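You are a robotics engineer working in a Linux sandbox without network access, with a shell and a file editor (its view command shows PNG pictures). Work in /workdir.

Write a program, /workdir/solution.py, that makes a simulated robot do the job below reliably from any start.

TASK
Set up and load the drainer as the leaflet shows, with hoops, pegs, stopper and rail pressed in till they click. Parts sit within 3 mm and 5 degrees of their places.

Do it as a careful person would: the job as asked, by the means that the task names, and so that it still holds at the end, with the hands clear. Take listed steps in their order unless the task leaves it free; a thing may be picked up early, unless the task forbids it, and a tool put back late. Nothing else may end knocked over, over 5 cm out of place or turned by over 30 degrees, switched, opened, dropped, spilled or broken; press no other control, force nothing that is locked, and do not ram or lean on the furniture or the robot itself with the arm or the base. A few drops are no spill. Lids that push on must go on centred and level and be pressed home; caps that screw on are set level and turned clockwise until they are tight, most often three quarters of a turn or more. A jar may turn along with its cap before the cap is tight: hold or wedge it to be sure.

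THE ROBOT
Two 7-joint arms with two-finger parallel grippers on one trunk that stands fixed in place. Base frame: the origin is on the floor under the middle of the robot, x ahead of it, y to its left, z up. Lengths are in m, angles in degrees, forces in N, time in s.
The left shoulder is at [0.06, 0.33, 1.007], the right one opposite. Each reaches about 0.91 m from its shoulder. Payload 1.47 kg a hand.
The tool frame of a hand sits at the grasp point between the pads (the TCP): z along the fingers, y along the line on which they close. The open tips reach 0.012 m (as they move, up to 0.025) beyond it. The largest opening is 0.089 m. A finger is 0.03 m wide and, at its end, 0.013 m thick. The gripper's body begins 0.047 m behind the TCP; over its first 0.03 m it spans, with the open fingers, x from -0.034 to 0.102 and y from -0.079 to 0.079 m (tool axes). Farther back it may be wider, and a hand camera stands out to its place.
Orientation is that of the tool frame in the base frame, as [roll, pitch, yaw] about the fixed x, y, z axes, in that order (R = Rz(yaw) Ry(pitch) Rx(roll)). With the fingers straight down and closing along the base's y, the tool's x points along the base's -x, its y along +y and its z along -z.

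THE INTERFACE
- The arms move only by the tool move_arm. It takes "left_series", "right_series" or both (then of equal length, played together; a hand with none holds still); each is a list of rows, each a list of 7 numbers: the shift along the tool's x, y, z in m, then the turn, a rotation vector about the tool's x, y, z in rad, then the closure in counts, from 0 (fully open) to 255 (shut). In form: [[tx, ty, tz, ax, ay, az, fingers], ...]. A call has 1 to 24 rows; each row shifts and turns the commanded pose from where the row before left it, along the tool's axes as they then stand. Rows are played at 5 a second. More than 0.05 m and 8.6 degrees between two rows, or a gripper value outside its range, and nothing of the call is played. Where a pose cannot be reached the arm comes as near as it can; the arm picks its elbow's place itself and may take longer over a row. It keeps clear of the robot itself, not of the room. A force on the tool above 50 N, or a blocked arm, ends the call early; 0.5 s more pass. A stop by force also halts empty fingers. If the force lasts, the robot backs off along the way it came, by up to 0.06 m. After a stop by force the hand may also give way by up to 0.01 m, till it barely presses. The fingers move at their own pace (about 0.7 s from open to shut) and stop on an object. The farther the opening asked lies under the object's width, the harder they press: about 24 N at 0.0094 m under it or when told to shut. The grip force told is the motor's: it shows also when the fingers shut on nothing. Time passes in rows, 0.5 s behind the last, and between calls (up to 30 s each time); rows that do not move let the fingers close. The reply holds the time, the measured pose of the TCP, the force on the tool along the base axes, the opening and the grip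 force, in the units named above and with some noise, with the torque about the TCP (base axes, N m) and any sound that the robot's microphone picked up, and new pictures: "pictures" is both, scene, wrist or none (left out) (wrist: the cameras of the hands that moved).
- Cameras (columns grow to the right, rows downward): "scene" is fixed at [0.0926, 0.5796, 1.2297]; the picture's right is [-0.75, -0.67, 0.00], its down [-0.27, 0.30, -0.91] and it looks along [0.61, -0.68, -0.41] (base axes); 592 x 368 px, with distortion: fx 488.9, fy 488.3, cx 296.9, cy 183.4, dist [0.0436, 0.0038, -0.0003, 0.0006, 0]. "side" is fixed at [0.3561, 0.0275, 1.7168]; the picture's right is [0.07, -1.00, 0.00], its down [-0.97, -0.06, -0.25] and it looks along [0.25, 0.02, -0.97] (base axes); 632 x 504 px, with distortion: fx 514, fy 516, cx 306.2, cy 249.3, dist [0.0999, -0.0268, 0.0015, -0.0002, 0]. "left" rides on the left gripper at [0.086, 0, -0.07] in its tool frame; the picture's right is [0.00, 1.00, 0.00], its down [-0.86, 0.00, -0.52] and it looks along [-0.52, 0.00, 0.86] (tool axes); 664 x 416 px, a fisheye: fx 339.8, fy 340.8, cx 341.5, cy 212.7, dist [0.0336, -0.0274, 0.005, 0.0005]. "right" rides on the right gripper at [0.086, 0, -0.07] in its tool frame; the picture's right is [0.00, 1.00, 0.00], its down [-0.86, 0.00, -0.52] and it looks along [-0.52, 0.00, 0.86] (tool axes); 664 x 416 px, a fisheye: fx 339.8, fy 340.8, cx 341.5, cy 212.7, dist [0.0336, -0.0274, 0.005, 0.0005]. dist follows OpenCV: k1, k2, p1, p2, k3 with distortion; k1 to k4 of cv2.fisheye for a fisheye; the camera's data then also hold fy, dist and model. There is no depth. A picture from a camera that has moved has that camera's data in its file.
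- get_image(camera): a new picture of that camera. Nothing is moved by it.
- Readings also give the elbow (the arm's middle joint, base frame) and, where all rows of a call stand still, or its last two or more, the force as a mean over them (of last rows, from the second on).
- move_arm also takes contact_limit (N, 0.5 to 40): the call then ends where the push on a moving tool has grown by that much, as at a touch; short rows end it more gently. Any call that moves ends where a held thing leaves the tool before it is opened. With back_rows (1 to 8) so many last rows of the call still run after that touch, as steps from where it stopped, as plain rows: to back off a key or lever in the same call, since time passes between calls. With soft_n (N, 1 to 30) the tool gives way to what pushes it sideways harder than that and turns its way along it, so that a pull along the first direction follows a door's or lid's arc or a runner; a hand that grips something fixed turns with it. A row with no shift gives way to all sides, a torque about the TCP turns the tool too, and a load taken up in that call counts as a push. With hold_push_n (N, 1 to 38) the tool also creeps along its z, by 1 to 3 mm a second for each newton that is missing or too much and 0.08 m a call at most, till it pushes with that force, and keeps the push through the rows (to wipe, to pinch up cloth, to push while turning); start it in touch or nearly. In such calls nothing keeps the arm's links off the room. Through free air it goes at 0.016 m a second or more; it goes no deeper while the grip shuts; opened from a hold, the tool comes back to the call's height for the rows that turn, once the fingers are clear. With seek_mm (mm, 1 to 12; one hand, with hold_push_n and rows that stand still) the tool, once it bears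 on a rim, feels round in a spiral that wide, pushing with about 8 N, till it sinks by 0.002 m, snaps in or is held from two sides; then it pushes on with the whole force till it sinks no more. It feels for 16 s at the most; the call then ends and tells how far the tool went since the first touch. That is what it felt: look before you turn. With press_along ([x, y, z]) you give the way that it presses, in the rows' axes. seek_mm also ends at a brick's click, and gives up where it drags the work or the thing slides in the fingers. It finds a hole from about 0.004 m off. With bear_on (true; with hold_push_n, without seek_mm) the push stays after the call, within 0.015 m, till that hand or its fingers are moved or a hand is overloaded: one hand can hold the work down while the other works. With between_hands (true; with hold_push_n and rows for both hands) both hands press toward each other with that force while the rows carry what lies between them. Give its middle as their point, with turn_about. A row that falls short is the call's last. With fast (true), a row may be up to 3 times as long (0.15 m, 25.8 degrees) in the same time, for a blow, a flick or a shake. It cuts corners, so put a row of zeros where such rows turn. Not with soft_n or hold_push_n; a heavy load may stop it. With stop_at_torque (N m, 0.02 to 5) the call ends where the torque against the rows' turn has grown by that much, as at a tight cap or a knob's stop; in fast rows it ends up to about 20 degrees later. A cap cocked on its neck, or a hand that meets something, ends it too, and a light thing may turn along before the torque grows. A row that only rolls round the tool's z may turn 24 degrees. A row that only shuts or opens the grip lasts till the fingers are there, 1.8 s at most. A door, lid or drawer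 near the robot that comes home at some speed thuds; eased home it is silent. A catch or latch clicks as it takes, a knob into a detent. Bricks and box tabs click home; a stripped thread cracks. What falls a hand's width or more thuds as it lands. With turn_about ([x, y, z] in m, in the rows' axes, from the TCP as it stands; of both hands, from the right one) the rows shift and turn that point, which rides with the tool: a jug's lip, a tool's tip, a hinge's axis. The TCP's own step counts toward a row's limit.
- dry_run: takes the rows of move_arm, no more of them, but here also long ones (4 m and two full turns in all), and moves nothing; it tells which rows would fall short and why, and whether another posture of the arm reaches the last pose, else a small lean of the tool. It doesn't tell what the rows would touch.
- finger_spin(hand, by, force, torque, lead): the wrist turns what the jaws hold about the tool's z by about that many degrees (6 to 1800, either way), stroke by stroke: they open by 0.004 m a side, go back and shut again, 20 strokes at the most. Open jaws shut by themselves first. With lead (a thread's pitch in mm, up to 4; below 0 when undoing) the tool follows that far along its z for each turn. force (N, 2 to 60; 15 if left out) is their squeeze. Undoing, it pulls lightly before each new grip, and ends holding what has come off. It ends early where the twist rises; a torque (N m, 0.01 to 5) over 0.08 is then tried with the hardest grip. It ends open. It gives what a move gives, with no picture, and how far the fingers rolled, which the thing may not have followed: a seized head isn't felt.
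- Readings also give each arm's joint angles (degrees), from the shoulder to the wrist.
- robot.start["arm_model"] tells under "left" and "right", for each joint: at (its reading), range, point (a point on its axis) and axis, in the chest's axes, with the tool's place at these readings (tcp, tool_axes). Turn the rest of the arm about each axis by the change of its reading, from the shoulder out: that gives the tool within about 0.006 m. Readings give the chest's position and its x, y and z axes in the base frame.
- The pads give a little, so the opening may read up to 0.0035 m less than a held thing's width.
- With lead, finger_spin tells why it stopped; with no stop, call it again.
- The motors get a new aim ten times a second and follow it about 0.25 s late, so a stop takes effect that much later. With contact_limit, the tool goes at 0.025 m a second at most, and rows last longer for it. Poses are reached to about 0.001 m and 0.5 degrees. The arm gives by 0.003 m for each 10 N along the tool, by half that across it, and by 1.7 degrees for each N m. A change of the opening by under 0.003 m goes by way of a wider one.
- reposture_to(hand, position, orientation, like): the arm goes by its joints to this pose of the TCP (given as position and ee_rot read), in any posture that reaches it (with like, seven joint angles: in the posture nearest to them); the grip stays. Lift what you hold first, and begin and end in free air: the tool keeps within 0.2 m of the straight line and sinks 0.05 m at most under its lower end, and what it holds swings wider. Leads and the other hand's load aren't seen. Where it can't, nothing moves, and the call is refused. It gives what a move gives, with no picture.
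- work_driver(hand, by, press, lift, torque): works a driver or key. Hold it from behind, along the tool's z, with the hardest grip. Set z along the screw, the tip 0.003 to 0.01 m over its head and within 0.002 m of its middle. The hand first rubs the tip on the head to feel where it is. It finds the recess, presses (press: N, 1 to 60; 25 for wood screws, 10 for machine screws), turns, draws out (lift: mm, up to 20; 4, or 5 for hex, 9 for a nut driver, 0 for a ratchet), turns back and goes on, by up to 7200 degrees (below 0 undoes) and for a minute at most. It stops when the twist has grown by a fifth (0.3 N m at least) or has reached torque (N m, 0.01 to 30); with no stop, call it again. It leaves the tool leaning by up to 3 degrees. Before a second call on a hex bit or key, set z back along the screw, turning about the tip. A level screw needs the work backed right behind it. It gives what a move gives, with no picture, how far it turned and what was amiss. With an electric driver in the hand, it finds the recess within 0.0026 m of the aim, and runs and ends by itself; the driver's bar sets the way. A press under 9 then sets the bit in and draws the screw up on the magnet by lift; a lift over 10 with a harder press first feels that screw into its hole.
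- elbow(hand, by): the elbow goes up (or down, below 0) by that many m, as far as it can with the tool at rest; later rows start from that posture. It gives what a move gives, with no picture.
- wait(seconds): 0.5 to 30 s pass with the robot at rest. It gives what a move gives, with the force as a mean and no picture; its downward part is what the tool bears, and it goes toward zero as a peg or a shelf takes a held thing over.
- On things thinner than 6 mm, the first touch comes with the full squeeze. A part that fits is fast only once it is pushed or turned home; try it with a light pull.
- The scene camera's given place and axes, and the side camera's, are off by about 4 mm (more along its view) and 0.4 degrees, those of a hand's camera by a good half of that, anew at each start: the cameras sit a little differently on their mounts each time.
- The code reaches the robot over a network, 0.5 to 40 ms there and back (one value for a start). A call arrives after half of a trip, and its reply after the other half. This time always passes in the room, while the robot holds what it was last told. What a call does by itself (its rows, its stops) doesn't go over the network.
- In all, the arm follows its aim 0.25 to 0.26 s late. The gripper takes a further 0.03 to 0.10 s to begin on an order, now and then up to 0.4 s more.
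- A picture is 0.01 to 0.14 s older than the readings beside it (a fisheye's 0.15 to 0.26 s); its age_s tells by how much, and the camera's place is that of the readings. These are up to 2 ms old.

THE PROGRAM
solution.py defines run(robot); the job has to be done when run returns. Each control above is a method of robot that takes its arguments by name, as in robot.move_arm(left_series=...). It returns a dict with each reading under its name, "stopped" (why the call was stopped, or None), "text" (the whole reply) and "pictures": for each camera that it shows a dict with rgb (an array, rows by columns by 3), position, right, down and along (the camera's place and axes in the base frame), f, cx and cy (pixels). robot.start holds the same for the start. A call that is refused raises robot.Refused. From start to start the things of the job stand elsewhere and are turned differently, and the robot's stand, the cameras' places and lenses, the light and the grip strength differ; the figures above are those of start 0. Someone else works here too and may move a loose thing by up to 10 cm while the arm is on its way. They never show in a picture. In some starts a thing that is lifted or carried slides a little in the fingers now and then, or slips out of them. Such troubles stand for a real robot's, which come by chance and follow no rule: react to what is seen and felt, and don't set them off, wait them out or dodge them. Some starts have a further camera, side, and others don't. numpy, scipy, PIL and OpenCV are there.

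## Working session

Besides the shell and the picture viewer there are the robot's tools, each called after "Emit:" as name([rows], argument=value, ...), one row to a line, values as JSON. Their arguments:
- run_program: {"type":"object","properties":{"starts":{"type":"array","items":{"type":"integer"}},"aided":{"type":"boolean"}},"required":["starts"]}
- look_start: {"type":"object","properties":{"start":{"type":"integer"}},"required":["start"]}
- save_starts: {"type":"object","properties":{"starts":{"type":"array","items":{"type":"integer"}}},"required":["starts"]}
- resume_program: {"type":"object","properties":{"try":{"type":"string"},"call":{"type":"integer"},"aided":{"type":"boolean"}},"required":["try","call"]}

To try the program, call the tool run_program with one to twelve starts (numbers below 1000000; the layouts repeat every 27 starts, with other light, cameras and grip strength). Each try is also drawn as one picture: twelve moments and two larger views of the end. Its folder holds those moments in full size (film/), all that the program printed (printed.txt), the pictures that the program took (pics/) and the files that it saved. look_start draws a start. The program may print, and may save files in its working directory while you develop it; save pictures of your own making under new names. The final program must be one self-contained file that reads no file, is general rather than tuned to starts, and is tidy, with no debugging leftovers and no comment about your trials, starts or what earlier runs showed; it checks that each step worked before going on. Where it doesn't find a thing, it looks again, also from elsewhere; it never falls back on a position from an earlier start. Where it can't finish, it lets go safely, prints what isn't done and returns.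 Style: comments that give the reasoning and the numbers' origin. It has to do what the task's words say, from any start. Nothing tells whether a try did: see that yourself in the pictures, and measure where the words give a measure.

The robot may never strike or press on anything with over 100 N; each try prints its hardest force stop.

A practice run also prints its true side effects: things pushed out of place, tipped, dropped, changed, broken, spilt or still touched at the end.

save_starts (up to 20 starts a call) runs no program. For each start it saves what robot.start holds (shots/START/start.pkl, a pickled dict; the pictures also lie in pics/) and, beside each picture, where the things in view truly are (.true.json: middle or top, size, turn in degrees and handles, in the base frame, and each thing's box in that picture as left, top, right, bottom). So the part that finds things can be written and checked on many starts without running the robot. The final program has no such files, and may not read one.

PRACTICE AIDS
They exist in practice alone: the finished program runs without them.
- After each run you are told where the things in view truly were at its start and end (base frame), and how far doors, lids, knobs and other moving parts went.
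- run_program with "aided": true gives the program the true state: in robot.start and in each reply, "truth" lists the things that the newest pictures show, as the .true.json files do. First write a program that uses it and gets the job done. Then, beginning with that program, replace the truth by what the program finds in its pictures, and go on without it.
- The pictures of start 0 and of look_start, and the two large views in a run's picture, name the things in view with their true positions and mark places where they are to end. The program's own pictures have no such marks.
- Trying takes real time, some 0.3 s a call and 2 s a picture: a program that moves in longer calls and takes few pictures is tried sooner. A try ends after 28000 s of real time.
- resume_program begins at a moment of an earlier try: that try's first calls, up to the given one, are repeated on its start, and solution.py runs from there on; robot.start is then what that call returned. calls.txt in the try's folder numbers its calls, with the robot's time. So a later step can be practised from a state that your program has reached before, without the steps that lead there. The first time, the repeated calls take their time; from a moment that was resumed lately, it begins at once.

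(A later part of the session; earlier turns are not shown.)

```bash
cd /workdir; awk '/== step 1 cup/,/cpu 999/' runs/019_start5/log.txt | cut -c1-150 | awk '/watch/{f=1} f{print}' | head -110
```

```text
   watch 2 [-0.05  0.28  0.11] cpu 1.2
  #58 t150 l n1  p[671.1  22.9 972.9] e[-1.3 -1.2  0.3] F[ 0  0 -1] w88.6  
      fit cup match 0.63 tint 0.45 n[124, 42] moved [-0.7 -0.6 -4.3] 0.2deg err[-0.3 -0.7 -0.7] tilt 0.3/0 cpu 2.8
      fit rail match 0.73 tint 0.00 n[29, 26] moved [-0.1 -0.4 -0. ] 0.6deg err[-0.4 -0.2 -0.2] tilt 0.4/0 cpu 0.4
  #59 t154 r n3 c3.0 p[ 717.  -150.9  911. ] e[ 1.8 -0.3  1. ] F[ 1 -1  0] w56.9  
  #60 t155 r n1 c3.0 p[ 715.9 -151.   908.3] e[ 0.7 -0.4  0.3] F[ 0  0 -2] w56.9  
  #61 t156 r n1 c3.0 p[ 715.3 -151.4  908.2] e[ 0.1 -0.8  0.2] F[0 0 0] w56.9  
  #62 t157 r n1 c3.0 p[ 715.1 -150.2  907.8] e[-0.1  0.4 -0.2] F[2 1 0] w56.9  
  #63 t160 r n19 c2.5 p[ 714.5 -150.1  879.6]  F[1 0 0] w56.9 TOUCH16 
   lower True left 1.6
  #64 t162 r n2  p[ 714.5 -150.1  879.6] e[0. 0. 0.] F[-1  0  0] w64.2  
  #65 t163 r n5  p[ 709.2 -149.1  950.8] e[-1.1  0.8  1.6] F[0 1 0] w64.2  
  #66 t164 l n1  p[671.1  22.9 972.9] e[-1.3 -1.2  0.3] F[ 0  0 -1] w88.6  
      fit rail match 0.69 tint 0.00 n[16, 20] moved [ 0.  -0.3 -0.2] 0.6deg err[-0.3 -0.6 -0.4] tilt 0.7/0 cpu 0.5
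      fit cup match 0.70 tint 0.51 n[79, 52] moved [-0.5  1.   0.9] 0.9deg err[-0.7 -0.7 -0.4] tilt 1.4/2 cpu 1.4
>> cup: in place, 1.4 mm and 0.9 degrees off
== step 2 divider call 66 t164
   fetch divider right cost 8.8 w27+12 z[-0.03  0.03 -1.  ] x[ 0.82 -0.57 -0.04]
  #67 t197 r n12  p[ 588.1 -359.7  849.4] e[ 0.3 -0.2 -1.2] F[-1  0  1] w64.2  
  #68 t198 r n2  p[ 588.3 -359.6  849.4] e[ 0.5 -0.1 -1.2] F[0 0 0] w39.0  
  #69 t199 r n1  p[ 588.3 -359.6  849.5] e[ 0.5 -0.1 -1.1] F[0 0 0] w39.0  
      fit divider match 0.77 tint 0.65 n[23] moved [ 0.2 -0.4 -0.2] 0.6deg err[ 0.  -0.6  0.5] tilt 86.9/87 cpu 0.3
  #70 t202 r n9 c3.0 p[ 588.3 -360.9  805.4] e[ 0.6 -1.5 -0.5] F[ 0 -1  0] w39.0  
  #71 t203 r n5 c3.0 p[ 588.1 -359.   784. ] e[ 0.9 -0.  -1. ] F[0 0 0] w39.0  
  #72 t204 r n1 c3.0 p[ 588.4 -360.1  780.7] e[ 1.3 -1.2 -0.3] F[0 1 0] w39.0  
  #73 t205 r n1 c3.0 p[ 586.7 -359.3  781. ] e[-0.4 -0.4  0. ] F[0 0 0] w39.0  
  #74 t206 r n2  p[ 586.4 -359.4  781.2] e[-0.7 -0.5  0.2] F[0 0 1] w28.3  
  #75 t207 r n3  p[ 586.8 -359.5  792.3] e[-0.3 -0.6 -0.7] F[0 1 0] w28.3  
>> divider: there is no way to carry the divider
== step 2 divider call 75 t207
  #76 t213 r n24  p[ 655.7 -217.5 1012.1] e[-0.7 -0.4 -0.2] F[ 1  0 -1] w28.3  
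  #77 t216 r n10  p[ 692.7 -141.9  993.6] e[-0.8 -0.7  0.2] F[ 0 -1  0] w28.3  
   watch 2 [-0.05  0.28  0.04] cpu 0.7
  #78 t217 l n1  p[671.3  23.2 972.9] e[-1.1 -0.9  0.3] F[0 0 0] w88.6  
      fit divider match 0.81 tint 0.27 n[21, 18] moved [0.5 0.2 0.3] 1.0deg err[-0.4  0.1 -0.1] tilt 1.1/1 cpu 0.4
      fit cup match 0.72 tint 0.69 n[4, 51] moved [ 0.1 -0.4 -0.1] 2.1deg err[-0.6 -1.1 -0.5] tilt 1.7/2 cpu 0.5
  #79 t220 r n3 c3.0 p[ 692.3 -140.8  980.6] e[-0.4  0.9 -0.6] F[0 0 0] w28.3  
  #80 t220 r n1 c3.0 p[ 692.4 -142.3  979.4] e[-0.3 -0.6  0.2] F[ 0  1 -1] w28.3  
  #81 t221 r n1 c3.0 p[ 692.4 -142.2  979.5] e[-0.3 -0.5  0.3] F[0 0 1] w28.3  
  #82 t222 r n1 c3.0 p[ 692.4 -142.3  979.7] e[-0.3 -0.6  0.5] F[-1  0  0] w28.3  
  #83 t222 r n1 c3.0 p[ 692.4 -142.2  979.7] e[-0.3 -0.5  0.5] F[ 0  0 -1] w28.3  
  #84 t223 r n1 c3.0 p[ 692.5 -141.1  978.9] e[-0.2  0.6 -0.3] F[-1  0  0] w28.3  
  #85 t224 r n1 c3.0 p[ 692.6 -141.3  979.1] e[-0.1  0.4 -0.1] F[ 0 -1  1] w28.3  
  #86 t229 r n24 c2.5 p[ 693.5 -142.4  911.6] e[ 0.8 -0.7 -0.6] F[ 0 -1  0] w28.3  heard: pop
  #87 t231 r n11 c2.5 p[ 692.4 -141.7  894.4]  F[0 0 0] w28.3 TOUCH8 
   lower True left 1.2
  #88 t233 r n2  p[ 692.9 -142.3  894.1] e[ 0.5 -0.6 -0.3] F[-1  0  0] w35.3  
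  #89 t234 r n5  p[ 667.8 -143.   941.2] e[-0.2 -0.3 -0.2] F[0 0 0] w35.3  
  #90 t235 l n1  p[671.3  23.1 972.9] e[-1.1 -1.   0.3] F[0 0 1] w88.6  
      NOFIT cup match 0.37 tint 0.49 n[45, 47] moved [0. 0. 0.] 0.0deg err[  0.4 -10.1   1.5] tilt 1.7/10 cpu 0.9
      NOFIT divider match 0.18 tint 0.26 n[15, 7] moved [-0.9  2.3  1.2] 0.4deg err[ 0.2 -9.1  2.7] tilt 1.8/10 cpu 0.5
  #91 t243 l n5  p[670.2  22.8 973.1] e[-1.1 -0.3  0.2] F[0 0 0] w88.6  
  #92 t244 l n1  p[670.2  22.9 973.1] e[-1.1 -0.2  0.2] F[0 0 0] w88.6  
  #93 t254 r n24  p[ 433.1 -408.2 1044. ] e[ 2.3 -0.3 -1.3] F[0 0 0] w35.3  
  #94 t256 r n3  p[ 421.8 -421.  1048.9] e[ 1.8 -1.  -1.1] F[ 0 -1  0] w35.3  
  #95 t261 l n24  p[ 636.  -161.4  961.1] e[-1.2 -1.  -0.3] F[-1  0  0] w88.6  
  #96 t262 l n1  p[ 636.  -161.3  961. ] e[-1.2 -0.9 -0.4] F[0 0 1] w88.6  
  #97 t270 l n23  p[ 602.1 -142.3  860.9] e[-0.5 -0.9 -1.2] F[ 0 -1  0] w88.6  
  #98 t271 l n1  p[ 602.1 -142.3  861. ] e[-0.5 -0.9 -1.1] F[0 0 0] w88.6  
   admit divider [0 0 0 0 0]
  #99 t303 l n19  p[ 418.3  418.5 1049.3] e[-1.7 -1.5 -0.7] F[ 0 -1 -1] w88.6  
  #100 t305 l reposture_to n0  p[ 475.9   90.9 1049.8]  F[0 0 0] w88.6  
  #101 t308 l n11  p[668.6 -18.6 904.5] e[-0.9  0.7 -1.6] F[0 0 0] w88.6  
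  #102 t308 l n1  p[668.4 -18.6 904.6] e[-1.1  0.7 -1.5] F[0 0 0] w88.6  
  #103 t316 l n18  p[743.9  56.9 939.5] e[ 0.4  0.3 -0.7] F[-1  0 -1] w88.6  
  #104 t316 l n1  p[743.8  56.9 939.5] e[ 0.3  0.3 -0.7] F[0 0 0] w88.6  
  #105 t324 l n24  p[589.  -30.5 894.1] e[-1.2 -0.2 -0.7] F[0 0 0] w88.6  
  #106 t326 l n8  p[548.3 -54.  882. ] e[-0.   0.1 -0.6] F[ 0  0 -1] w88.6  
  #107 t327 l n1  p[548.4 -53.9 882. ] e[ 0.1  0.2 -0.6] F[0 0 0] w88.6  
   admit divider [0 0 0 0 0]
  #108 t358 l n5  p[548.4 -53.8 882. ] e[0.  0.1 0. ] F[0 0 0] w88.6  
  #109 t359 l n1  p[548.4 -53.8 882. ] e[0.  0.1 0. ] F[0 0 0] w88.6  
  #110 t367 l n19  p[583.3 -65.5 918.7] e[ 0.1  0.2 -0.4] F[ 1  0 -1] w88.6  
  #111 t368 l n1  p[583.3 -65.4 918.6] e[ 0.1  0.3 -0.5] F[1 0 0] w88.6  
  #112 t376 l n18  p[ 420.   421.2 1050. ] e[-0.   1.2  0. ] F[0 0 0] w88.6  
  #113 t380 r n17  p[523.7  46.8 938.8] e[-0.5 -2.2 -0.9] F[0 0 0] w35.3  
  #114 t381 r n1  p[523.6  46.6 938.8] e[-0.6 -2.4 -0.9] F[1 0 1] w35.3  
   admit divider [0 0 0 0 0]
  #115 t411 r n13  p[ 709.5 -219.8  947.6] e[ 1.4 -1.3  1.4] F[ 0 -1  0] w35.3  
  #116 t412 r n1  p[ 709.4 -219.7  947.6] e[ 1.3 -1.2  1.4] F[-1 -1  0] w35.3  
  #117 t419 r n18  p[ 704.9 -393.7  901.1] e[ 0.5 -1.5 -1.2] F[1 0 0] w35.3  
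  #118 t419 r n1  p[ 704.9 -393.6  901.1] e[ 0.5 -1.4 -1.2] F[0 1 1] w35.3  
  #119 t425 r n16  p[ 584.  -429.4  881.4] e[ 1.6 -0.4 -0.7] F[0 0 0] w35.3  
  #120 t426 r n1  p[ 584.1 -429.4  881.3] e[ 1.7 -0.4 -0.8] F[ 0 -1  0] w35.3  
   admit divider [0 0 0 0 0]
  #121 t458 r n5  p[ 585.5 -429.9  880.2] e[ 1.4 -0.5 -1.1] F[ 0 -1  0] w35.3  
  #122 t458 r n1  p[ 585.4 -429.9  880.2] e[ 1.3 -0.5 -1.1] F[ 0  0 -1] w35.3  
  #123 t466 l reposture_to n0  p[ 363.8  -41.9 1049.5]  F[0 0 0] w88.6  
  #124 t470 l n19  p[ 540.4 -258.7  897.3] e[-0.1  0.3  0.3] F[0 0 0] w88.6  
  #125 t471 l n1  p[ 540.4 -258.4  897.2] e[-0.1  0.6  0.2] F[-1  0  0] w88.6  
  #126 t478 l n21  p[ 421.3  418.  1052.6] e[ 1.3 -2.   2.6] F[0 0 0] w88.6  
  #127 t481 l reposture_to n0  p[ 339.1  -61.6 1050.4]  F[ 0 -1  0] w88.6  
  #128 t484 l n12  p[ 474.5 -250.8  832.5] e[ 1.6 -1.4  1. ] F[ 0 -1  0] w88.6  
  #129 t485 l n1  p[ 474.5 -251.   832.5] e[ 1.6 -1.6  1. ] F[0 0 0] w88.6  
   admit divider [0.48 0.38 0.31 0.29 0.28] [ 671.  -191.6  836.7] err[-43.  -57.6  -1.3] tilt 21.9/10
>> divider: the divider is 63.9 mm and 89 degrees off its place
== step 2 divider call 129 t485
   fetch divider right cost 1.3 w12+12 z[-0.08  0.27 -0.96] x[ 1.    0.03 -0.07]
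  #130 t506 r n24  p[ 663.  -215.1  963.2] e[-0.4 -0.5 -0.2] F[1 0 0] w35.3  
  #131 t507 r n2  p[ 663.  -215.2  963.2] e[-0.4 -0.6 -0.2] F[ 0 -1  1] w24.1  
  #132 t508 r n1  p[ 663.  -215.2  963.2] e[-0.4 -0.6 -0.2] F[0 0 0] w24.1  
      NOFIT divider match 0.10 tint 0.12 n[25] moved [0. 0. 0.] 0.0deg err[-43.  -57.6  -1.3] tilt 21.9/10 cpu 0.2
  #133 t510 r n2  p[ 663.  -215.2  963.2] e[-0.4 -0.6 -0.2] F[-1  0  0] w88.8  
  #134 t516 l n14  p[ 566.7 -164.8  870. ] e[-1.4 -1.1  1.4] F[0 0 0] w88.6  
  #135 t517 l n1  p[ 566.7 -164.7  869.8] e[-1.4 -1.   1.2] F[0 0 0] w88.6  
  #136 t522 r n11  p[ 659.2 -259.2  901.9] e[-0.3 -1.2 -0.4] F[0 0 0] w88.8  
  #137 t522 r n1  p[ 659.3 -259.2  902. ] e[-0.2 -1.2 -0.3] F[0 0 1] w88.8  
  #138 t529 l n20  p[ 418.   420.8 1051.8] e[-2.   0.8  1.8] F[0 0 0] w88.6  
  #139 t533 r n17  p[ 652.  -169.2  916. ] e[ 0.9 -0.6 -0.5] F[0 0 0] w88.8  
  #140 t534 r n1  p[ 651.9 -169.4  916. ] e[ 0.8 -0.8 -0.5] F[0 2 0] w88.8  
```

```bash
cd /workdir && ls && wc -l src/* && cat src/1_geometry* src/2_models*
```

```text
ba.py
camlib.py
dbg.py
dev.py
e1.py
e2.py
e3.py
e4.py
e5.py
e6.py
e7.py
e8.py
e9.py
ed.py
kin.py
lib0.py
meas.py
mk.py
mont.py
mounts.pkl
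p1.py
p2.py
p3.py
p4.py
p5.py
p6.py
p7.py
pics
rep.py
runs
shots
sim.py
solution.py
src
start0
t1.py
t10.py
t11.py
t12.py
t13.py
t14.py
t15.py
t16.py
t17.py
t18.py
t19.py
t2.py
t20.py
t21.py
t3.py
t4.py
t5.py
t6.py
t7.py
t8.py
t9.py
v
  252 src/1_geometry.py
  222 src/2_models.py
  291 src/3_vision.py
  197 src/4_arm.py
  288 src/5_moves.py
  499 src/6_job.py
 1749 total
"""Set up and load the dish drainer as its leaflet shows.

The program carries a solid model of every part. The hand cameras find the
parts by matching the models' edges, a planner picks a hand and a grip that
are in reach and free of collisions at both ends of each transfer, and every
part is measured again in the hand, over its place, before it is set down.

Lengths are in metres unless they are written with MM or stand in a model,
and poses are 4 x 4 matrices in the robot's base frame.
"""
import functools
import itertools

import cv2
import numpy as np
from scipy.spatial.transform import Rotation

MM = 0.001
EX, EY, EZ = np.eye(3)


# ---------------------------------------------------------------- poses

def unit(v):
    v = np.asarray(v, float)
    return v / np.maximum(np.linalg.norm(v, axis=-1, keepdims=True), 1e-12)


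def pose(turn=np.eye(3), place=(0, 0, 0)):
    """Poses from rotation matrices and positions; both may be stacks."""
    turn, place = np.asarray(turn, float), np.asarray(place, float)
    out = np.zeros(np.broadcast_shapes(turn.shape[:-2], place.shape[:-1]) + (4, 4))
    out[..., :3, :3], out[..., :3, 3], out[..., 3, 3] = turn, place, 1
    return out


def at(x=0.0, y=0.0, z=0.0):
    return pose(place=(x, y, z))


def spin(vector):
    """Rotation matrices from rotation vectors."""
    vector = np.asarray(vector, float)
    flat = Rotation.from_rotvec(vector.reshape(-1, 3)).as_matrix()
    return flat.reshape(vector.shape + (3,))


def spin_of(turn):
    """Rotation vectors from rotation matrices or poses."""
    flat = Rotation.from_matrix(turn[..., :3, :3].reshape(-1, 3, 3)).as_rotvec()
    return flat.reshape(turn.shape[:-2] + (3,))


def about(axis, degrees):
    return pose(spin(np.radians(degrees) * np.asarray(axis, float)))


def inverse(T):
    back = np.swapaxes(T[..., :3, :3], -1, -2)
    out = T.copy()
    out[..., :3, :3], out[..., :3, 3:] = back, -back @ T[..., :3, 3:]
    return out


def apply(T, points):
    """The points moved by a pose; a stack of poses gives a set of points for each."""
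    if T.ndim > 2:
        return np.atleast_2d(points) @ np.swapaxes(T[..., :3, :3], -1, -2) + T[..., None, :3, 3]
    return points @ T[:3, :3].T + T[:3, 3]


def shifted(T, by):
    """The pose moved by a vector given in the base frame."""
    return pose(T[..., :3, :3], T[..., :3, 3] + by)


def angle_between(a, b):
    return np.degrees(np.arccos(np.clip(np.sum(unit(a) * unit(b), -1), -1, 1)))


def swing(a, b):
    """The smallest rotation, as a vector, that takes direction a to b."""
    return unit(np.cross(a, b)) * np.radians(angle_between(a, b))[..., None]


def apart(a, b):
    """The distance between two poses, and the angle between them in degrees."""
    return (np.linalg.norm(a[..., :3, 3] - b[..., :3, 3], axis=-1),
            np.degrees(np.linalg.norm(spin_of(inverse(a) @ b), axis=-1)))


def between(start, goal, shares):
    """The poses at the given shares of the straight way from start to goal."""
    shares = np.asarray(shares)[..., None]
    return pose(spin(shares * spin_of(goal @ inverse(start))) @ start[:3, :3],
                start[:3, 3] + shares * (goal - start)[:3, 3])


def line(start, goal, step=0.04, turn=8.0):
    """Poses on the straight way after start, at most a step and a turn (degrees) apart."""
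    distance, angle = apart(start, goal)
    count = int(max(distance / step, angle / turn)) + 1
    return between(start, goal, np.arange(1, count + 1) / count)


# ---------------------------------------------------------------- shapes
# A solid is convex and is given by two rings of corners, in mm, that run
# anticlockwise seen from above: the lower ring and the upper one.

def ring(outline, z):
    return np.column_stack([outline, np.full(len(outline), float(z))])


def rectangle(half_x, half_y, x=0, y=0, corner=0):
    signs = np.array([(1, 1), (-1, 1), (-1, -1), (1, -1)])
    middles = signs * (half_x - corner, half_y - corner) + (x, y)
    if not corner:
        return middles.astype(float)
    angles = np.radians(90 * np.arange(4)[:, None] + (0, 22.5, 45, 67.5, 90))
    arcs = corner * np.stack([np.cos(angles), np.sin(angles)], -1)
    return (middles[:, None] + arcs).reshape(-1, 2)


def circle(radius, x=0, y=0, sides=24):
    angles = np.arange(sides) * 2 * np.pi / sides
    return np.column_stack([x + radius * np.cos(angles), y + radius * np.sin(angles)])


def prism(outline, z0, z1):
    return ring(outline, z0), ring(outline, z1)


def box(x0, x1, y0, y1, z0, z1):
    return prism(rectangle(abs(x1 - x0) / 2, abs(y1 - y0) / 2,
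                           (x0 + x1) / 2, (y0 + y1) / 2), z0, z1)


def cone(r0, r1, z0, z1, sides=24):
    return ring(circle(r0, sides=sides), z0), ring(circle(r1, sides=sides), z1)


def wall(outer, inner, z0, z1):
    """The wall between two outlines, as one solid for each side."""
    return [prism(np.array([outer[i - 1], outer[i], inner[i], inner[i - 1]]), z0, z1)
            for i in range(len(outer))]


def inside(points, low, high):
    within = (points > low) & (points < high)
    return within[..., 0] & within[..., 1] & within[..., 2]


class Shape:
    """A union of convex solids, with sample points along its edges.

    marks are closed lines on faces that look up (the mouth of a socket, a
    painted line): they show as edges but need no solid of their own.
    bevel gives, for a place (x, y, z) on an edge, the radius to which it is rounded.
    """

    def __init__(self, solids, marks=(), spacing=3.0, bevel=lambda x, y, z: 0 * z):
        self.corners = np.vstack([r for solid in solids for r in solid]) * MM
        self.low, self.high = self.corners.min(0), self.corners.max(0)
        self.middle, self.radius = (self.low + self.high) / 2, np.linalg.norm(self.high - self.low) / 2
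        normals, offsets, lines = [], [], []
        for lower, upper in solids:
            sides = unit(np.cross(np.roll(lower, -1, 0) - lower, upper - lower))
            normals.append(np.vstack([sides, -EZ, EZ]))
            offsets.append(np.r_[np.sum(sides * lower, 1), -lower[0, 2], upper[0, 2]] * MM)
            caps = np.tile(EZ, (len(sides), 1))
            lines += [(lower, np.roll(lower, -1, 0), sides, -caps),
                      (upper, np.roll(upper, -1, 0), sides, caps),
                      (lower, upper, np.roll(sides, 1, 0), sides)]
        self.normals, self.offsets = np.vstack(normals), np.concatenate(offsets)
        self.firsts = np.cumsum([0] + [len(n) for n in normals[:-1]])
        self.spacing = spacing * MM
        if spacing:
            self.sample_edges(lines, marks, spacing)
            self.bevels = bevel(*self.points.T / MM) * ~self.smooth * MM

    def sample_edges(self, lines, marks, spacing):
        """Keep, for each sample, its direction and the two faces that meet there."""
        solid_count = sum(len(line[0]) for line in lines)
        for mark in marks:
            up = np.tile(EZ, (len(mark), 1))
            lines = lines + [(mark, np.roll(mark, -1, 0), up, up)]
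        start, end, first, second = (np.vstack(column) for column in zip(*lines))
        length = np.linalg.norm(end - start, axis=1)
        reached = np.cumsum(length)
        stations = np.arange(spacing / 2, reached[-1], spacing)
        i = np.searchsorted(reached, stations)
        along = unit(end - start)[i]
        points = (end[i] - along * (reached[i] - stations)[:, None]) * MM
        first, second, marked = first[i], second[i], i >= solid_count
        smooth = (angle_between(first, second) < 31) & ~marked
        # Probe the three quarters round an edge that its own solid leaves
        # free. With one or all three filled, two solids merely join there.
        filled = sum((self.distance(points + 0.2 * MM * side) < 0).astype(int)
                     for side in (first - second, second - first, first + second))
        buried = self.distance(points + 0.2 * MM * (first + second)) < 0
        keep = np.where(smooth | marked, ~buried, filled == 0)
        self.points, self.along, self.smooth = points[keep], along[keep], smooth[keep]
        self.first, self.second = first[keep], second[keep]

    def distance(self, points):
        """Signed distance, a little short beyond edges and corners."""
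        heights = self.normals @ points.T - self.offsets[:, None]
        return functools.reduce(np.minimum, (faces.max(0) for faces in np.split(heights, self.firsts[1:])))

    def nearest(self, points, far):
        """For each set of points, the least distance from the shape, up to `far`."""
        close = inside(points, self.low - far, self.high + far)
        distances = np.full(close.shape, far)
        if close.any():
            distances[close] = self.distance(points[close])
        return distances.min(-1, initial=far)

    def hides(self, points, eye):
        """Which points the shape hides from the eye (both in its own frame)."""
        rays = eye - points
        share = np.clip(np.sum((self.middle - points) * rays, 1) / np.sum(rays * rays, 1), 0, 1)
        near = np.linalg.norm(points + share[:, None] * rays - self.middle, axis=1) < self.radius
        hidden = np.zeros(len(points), bool)
        if near.any():
            here = points[near] @ self.normals.T - self.offsets
            there = self.normals @ eye - self.offsets
            with np.errstate(divide="ignore", invalid="ignore"):
                crossing = here / (here - there)
            enters = np.where(here > 0, np.where(there > 0, 2, crossing), 0)
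            leaves = np.where(there > 0, crossing, 1)
            crossed = (np.maximum.reduceat(enters, self.firsts, axis=1)
                       < np.minimum.reduceat(leaves, self.firsts, axis=1))
            outside = np.maximum.reduceat(there, self.firsts) > 0   # not the camera's own case
            hidden[near] = crossed[:, outside].any(1)
        return hidden

    def facing(self, eye):
        """Edge samples that face the eye: sharp creases, and the outline of what is round."""
        rays = eye - self.points
        first, second = np.sum(rays * self.first, 1) > 0, np.sum(rays * self.second, 1) > 0
        return np.flatnonzero(np.where(self.smooth | (self.bevels > 0), first != second, first | second))

    def apparent(self, chosen, eye):
        """Where the samples show: a rounded edge does so where the ray grazes it."""
        points, outward = self.points[chosen], self.first[chosen] + self.second[chosen]
        grazed = unit(np.cross(self.along[chosen], eye - points))
        grazed *= np.sign(np.sum(grazed * outward, 1, keepdims=True))
        return points + self.bevels[chosen, None] * (grazed - outward)

    def skin(self, chosen):
        """The samples lifted just off the surface, so that they do not hide themselves."""
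        return self.points[chosen] + 0.3 * MM * (self.first[chosen] + self.second[chosen])


# ---------------------------------------------------------------- the parts
# All sizes are in mm and were measured on the parts. Each part's frame has its
# origin under its foot and z up, as it stands in the finished drainer.

FLOOR = 8                                   # the tray's floor and the seat of every socket
HOOP_SLOTS = [(-110, 0), (-80, 0), (-50, 0)]
PEG_SOCKETS = [(8, 35), (8, -35)]
DRAIN = (75, -52)
RAIL_SLOT = (117, 15)

BASE = Shape(
    [prism(rectangle(131.5, 71.5, corner=8.5), 0, FLOOR)]
    + wall(rectangle(135, 75, corner=12), rectangle(131.5, 71.5, corner=8.5), 0, 16)
    + [prism(rectangle(9.5, 28.5, *p), FLOOR, 20) for p in HOOP_SLOTS]
    + [box(-120, -40, 31 * s, 36 * s, FLOOR, 30) for s in (1, -1)]
    + [prism(circle(12, *p), FLOOR, 20) for p in PEG_SOCKETS]
    + [prism(circle(12, *DRAIN), FLOOR, 16), prism(rectangle(9.5, 53.5, *RAIL_SLOT), FLOOR, 20)],
    [ring(rectangle(6.7, 25.7, *p), 20) for p in HOOP_SLOTS]
    + [ring(circle(7.7, *p), 20) for p in PEG_SOCKETS]
    + [ring(circle(6.6, *DRAIN), 16), ring(rectangle(6.7, 50.7, *RAIL_SLOT), 20)],
    spacing=4)

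# The parts board, with z = 0 on its top. Its holders are things to keep off.
BOARD_HALF, BOARD_THICKNESS = (330, 140), 12
HOLDERS = ([(9.5, 28.5, x, -94.5, 8) for x in (-110, -65, -20)]
           + [(9.5, 53.5, 185, 55.5, 8), (21.5, 5, 240, -94.5, 25)])
BOARD = Shape(
    [prism(rectangle(*BOARD_HALF), -BOARD_THICKNESS, 0)]
    + [prism(rectangle(*h[:4]), 0, h[4]) for h in HOLDERS]
    + [prism(circle(10.5, x, -94.5), 0, 8) for x in (30, 75)]
    + [box(x + 8 * s, x + 12 * s, 5, 116, 0, 65) for x in (-196, -261) for s in (1, -1)],
    spacing=5)

# What surrounds the board, in its frame: the table, the leaflet that leans back
# behind it, the crate at one end and the kitchen things at the other.
ROOM = Shape([box(-900, 900, -160, 450, -60, -BOARD_THICKNESS),
              (ring(rectangle(215, 103, 0, 247), -BOARD_THICKNESS), ring(rectangle(215, 10, 0, 340), 258)),
              box(348, 750, -101, 290, -BOARD_THICKNESS, 40),
              box(-800, -345, -140, 170, -BOARD_THICKNESS, 60),
              box(-800, -215, 170, 350, -BOARD_THICKNESS, 200)], spacing=15)

HOOP = Shape([box(-6, 6, -25, 25, 0, 17.5), box(-6, 6, -25, 25, 69, 78)]
             + [box(-6, 6, 18 * s, 25 * s, 17.5, 69) for s in (1, -1)],
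             bevel=lambda x, y, z: 2 * ((abs(y) > 24) | (z < 1) | (z > 77)))
PEG = Shape([cone(7, 7, 0, 57), cone(7, 6.3, 57, 57.7)], spacing=2)
STOPPER = Shape([cone(6, 6, 0, 8), cone(8.8, 8.8, 8, 23.6)], spacing=1.5)
RAIL = Shape([box(-6, 6, -50, 50, 0, 15.5)]
             + [box(-2.7, 2.7, 42.4 * s, 48.4 * s, 15.5, 120) for s in (1, -1)]
             + [box(-2.7, 2.7, -42.4, 42.4, z, z + 10) for z in (41, 101)])
# The cup's hook is on its +x side; two pairs of ribs form the divider's groove.
CUP = Shape([box(-26, 13, -34.4, 34.4, 0, 3)]
            + wall(rectangle(22, 36.8, -6.5), rectangle(19.5, 34.4, -6.5), 0, 84)
            + [box(13.5, 28.4, -35, 35, 84, 86.7), box(26, 28.4, -35, 35, 71.5, 84)]
            + [box(x, x + 3, 2 * s, 5.2 * s, 3, 77) for x in (-26, 10) for s in (1, -1)],
            bevel=lambda x, y, z: 3.5 * ((abs(y) > 36) & (z > 0.1) & (z < 83.9)))
DIVIDER = Shape([box(-18.5, 18.5, -1.5, 1.5, 0, 84), box(-13.5, 13.5, -6, 6, 84, 99)])
# The saucer's z is its axis and points to its hollow side.
SAUCER = Shape([cone(30, 60, 0, 9.5, 48), cone(60, 60, 9.5, 14, 48)],
               [ring(circle(60.1, sides=48), 9.5)], spacing=4)
GLASS = Shape([cone(28.3, 23.7, 0, 71.5, 36)])    # upside down, mouth at z = 0


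def tip_reach(opening):
    """How far the finger tips stand beyond the TCP: the fingers swing on 60 mm links."""
    return np.sqrt(0.06 ** 2 - (opening / 2 - 0.007) ** 2) - 0.035


@functools.lru_cache(maxsize=None)
def hand_shape(opening_mm):
    """The gripper, its camera and the wrist, in the tool frame."""
    half, tip = opening_mm / 2, tip_reach(opening_mm * MM) / MM
    solids = [box(-34, 34, -52, 52, -155, -46), box(-57, -33, -18, 18, -122, -78),
              box(34, 80, -8, 8, -132, -88), box(73, 110, -17, 17, -106, -64), cone(40, 40, -250, -155, 8),
              box(-8, 8, -86, 86, -90, -70), (ring(rectangle(8, 86), -70), ring(rectangle(8, 76), -46))]
    for s in (1, -1):
        solids += [box(-15, 15, s * half, s * (half + 7), tip - 38, tip),
                   box(-12, 12, s * half, s * (half + 13), tip - 40, tip - 10),
                   (ring(rectangle(15, 17, 0, s * (half + 19)), tip - 66),
                    ring(rectangle(15, 7, 0, s * (half + 11)), tip - 38))]
    return Shape(solids, spacing=0)


# Colours as log(red / green), log(blue / green) and log(brightness / the
# picture's median), each with its tolerance. Shade changes only the last.
COLOURS = {"teal": ((-0.65, -0.05, 0.0), (0.22, 0.15, 1.0)),
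           "orange": ((0.52, -0.85, 0.3), (0.15, 0.22, 1.0)),
           "amber": ((0.38, -0.42, -0.2), (0.13, 0.17, 0.7)),
           "blue": ((-0.22, 0.40, -0.2), (0.18, 0.20, 1.0)),
           "black": ((0.03, -0.06, -1.15), (0.15, 0.15, 0.35)),
           "pale": ((0.02, -0.05, 0.65), (0.13, 0.13, 0.5)),
           "brown": ((0.13, -0.11, -0.2), (0.13, 0.13, 0.4))}


def lattice(xs, ys, zs):
    return np.array(list(itertools.product(xs, ys, zs)), float)


LEANS = sorted({s * a for s in (1, -1) for a in (0, 10, 20, 30, 45, 60, 70, 80, 90, 105, 120, 135, 150)})
ALL_ROUND = range(0, 180, 30)


def pinch(point, across, width, cost=0.0, toward=-EZ, leans=LEANS, turns=(0,)):
    """The grips that close on a point (mm) of a part, as (frame, width, cost).

    The hand may lean about the line on which it closes and have its camera on
    either side. It is best along `toward`, the way in which the part is pushed.
    """
    return [(about(EZ, turn) @ pose(np.column_stack([np.cross(y, toward), y, toward]), np.array(point) * MM)
             @ about(EY, lean), width * MM, cost + (lean / 75) ** 2)
            for y in (across, -across) for lean in leans for turn in turns]


class Kind:
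    """What the parts of one kind have in common.

    core: points inside the part (mm) that show its colour from every side.
    stances: the ways it can rest, as turns; the first is how it is laid out.
    twins: the turns about its z that leave it the same (more than two: it is round).
    """

    def __init__(self, name, shape, colour, core, stances=(np.eye(4),), twins=(0,), grips=()):
        self.name, self.shape, self.round = name, shape, len(twins) > 2
        self.colour, self.core = list(COLOURS).index(colour), np.asarray(core, float) * MM
        self.twins = np.array([about(EZ, angle) for angle in twins])
        self.stances = [self.resting(turn) for turn in stances]
        self.frames, self.widths, self.costs = (np.array([g[i] for g in grips]) for i in range(3))

    def resting(self, turn):
        """The pose with that turn in which its middle is over the origin and its lowest corner at z = 0."""
        return shifted(turn, -apply(turn, self.shape.corners)[:, 2].min() * EZ
                       - apply(turn, self.shape.middle) * (1, 1, 0))

    def askew(self):
        """All the ways in which it may lean on other things, about 22 degrees apart."""
        span = 360 / len(self.twins)
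        return [self.resting(about(EY, tilt) @ about(EZ, roll))
                for tilt in np.linspace(0, 180, 9)
                for roll in np.linspace(0, span, int(span * np.sin(np.radians(tilt)) / 25) + 1, endpoint=False)]


UPRIGHT, INVERTED, ROUND = np.eye(4), about(EX, 180), range(0, 360, 30)
TRAY = Kind("base", BASE, "pale", lattice((-25, 40, 95), (-20, 20, 55), (FLOOR,)))
PARTS_BOARD = Kind("board", BOARD, "brown", lattice((-300, -150, 150, 300), (-125, -40), (0,)))
SURROUNDINGS = Kind("room", ROOM, "pale", ())
HOOPS = Kind("hoop", HOOP, "teal",
             np.vstack([lattice((0,), (-21.5, 21.5), (12, 32, 52, 73)), lattice((0,), (-7, 7), (12, 73))]),
             (UPRIGHT, about(EY, 90), about(EX, 90)), (0, 180),
             pinch((0, 0, 72), EX, 12) + pinch((0, 0, 68), EY, 50, 0.5))
PEGS = Kind("peg", PEG, "orange", lattice((0,), (0,), (13, 23, 33, 43, 53)),
            (UPRIGHT, about(EY, 90)), ROUND, pinch((0, 0, 48), EY, 14, turns=ALL_ROUND))
STOPPERS = Kind("stopper", STOPPER, "black", lattice((-4, 4), (-4, 4), (12, 20)),
                (UPRIGHT, about(EY, 90), INVERTED), ROUND, pinch((0, 0, 19), EY, 17.6, turns=ALL_ROUND))
RAILS = Kind("rail", RAIL, "teal", lattice((0,), (-44, -22, 0, 22, 44), (12,)),
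             (UPRIGHT, about(EY, 91.5)), (0, 180),
             pinch((0, 0, 106), EX, 5.4) + pinch((0, 45.4, 78), EY, 6, 2) + pinch((0, -45.4, 78), EY, 6, 2))
CUPS = Kind("cup", CUP, "pale", lattice((-24, 11), (-32, 0, 32), (40, 80)),
            (UPRIGHT, about(EY, -90), about(EX, 90), about(EX, -90), about(EY, 80), INVERTED),
            grips=pinch((0, 0, 78), EX, 56.9) + pinch((-6.5, 0, 72), EY, 73.6, 0.3)
            + pinch((-6.5, 35.6, 76), EY, 2.4, 1.5) + pinch((-6.5, -35.6, 76), EY, 2.4, 1.5))
# Held by the very end of its head, the divider goes home with the pads still above the cup.
DIVIDERS = Kind("divider", DIVIDER, "teal",
                np.vstack([lattice((-13, 13), (0,), (6, 30, 54, 78)), lattice((-8, 8), (0,), (92,))]),
                (about(EX, 87), about(EY, 90)), (0, 180),
                pinch((0, 0, 101.5), EX, 27, leans=(-85, -80, 80, 85))
                + pinch((0, 0, 92), EX, 27, 0.3) + pinch((0, 0, 92), EY, 12, 0.3)
                + pinch((0, 0, 62), EX, 37, 0.3) + pinch((8, 0, 62), EY, 3, 0.5) + pinch((-8, 0, 62), EY, 3, 0.5))
# A saucer lines up with the pads, so they must lie on its wall, which slopes by 18 degrees.
SAUCERS = Kind("saucer", SAUCER, "blue", ring(circle(60, sides=24), 12),
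               (about(EY, 90), UPRIGHT, INVERTED), range(0, 360, 15),
               pinch((51, 0, 9), unit((-9.5, 0, 30)), 4.7, toward=unit((-30, 0, -9.5)),
                     leans=(0,), turns=range(0, 360, 15)))
GLASSES = Kind("glass", GLASS, "amber", lattice((-10, 10), (-10, 10), (30, 66)),
               (UPRIGHT, about(EY, 86.3), INVERTED), range(0, 360, 15),
               pinch((0, 0, 65), EY, 49, leans=(-60, -45, -30, -20, -10, 0, 10, 20, 30, 45, 60), turns=range(0, 180, 15)))


class Thing:
    """One thing in the room, as the program believes it to be."""

    def __init__(self, kind, place):
        self.kind, self.shape, self.pose = kind, kind.shape, place
        self.outlined = None

    def outline(self):
        """Its edge samples in the base frame, and the box round them."""
        if self.outlined is None or self.outlined[0] is not self.pose:
            points = apply(self.pose, self.shape.points)
            self.outlined = self.pose, points, points.min(0) - 2 * MM, points.max(0) + 2 * MM
        return self.outlined[1:]

    @property
    def middle(self):
        return apply(self.pose, self.shape.middle)

    def twin_of(self, goal):
        """Of the poses in which the thing looks as it would at the goal, the one nearest its own."""
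        if self.kind.round:
            return pose(spin(swing(self.pose[:3, 2], goal[:3, 2])) @ self.pose[:3, :3], goal[:3, 3])
        return min(goal @ self.kind.twins, key=lambda twin: apart(self.pose, twin)[1])

    def misfit(self, goal):
        """How far its middle is from where the goal has it, and by how many degrees it is turned."""
        centre = at(*self.shape.middle)
        return apart(self.pose @ centre, self.twin_of(goal) @ centre)


def gaps(shape, places, things, far):
    """For each of the poses, how near the shape comes to any of the things, up to `far`.

    Its corners are held against their faces, and their edges against its faces.
    """
    corners = apply(places, shape.corners)
    low, high = corners.min((0, 1)) - far, corners.max((0, 1)) + far
    least, edges = np.full(len(places), far), [np.zeros((0, 3))]
    for thing in things:
        points, bottom, top = thing.outline()
        if np.all((bottom < high) & (top > low)):
            least = np.minimum(least, thing.shape.nearest(apply(inverse(thing.pose) @ places, shape.corners), far))
            edges.append(points[inside(points, low, high)])
    return np.minimum(least, shape.nearest(apply(inverse(places), np.vstack(edges)), far))
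```

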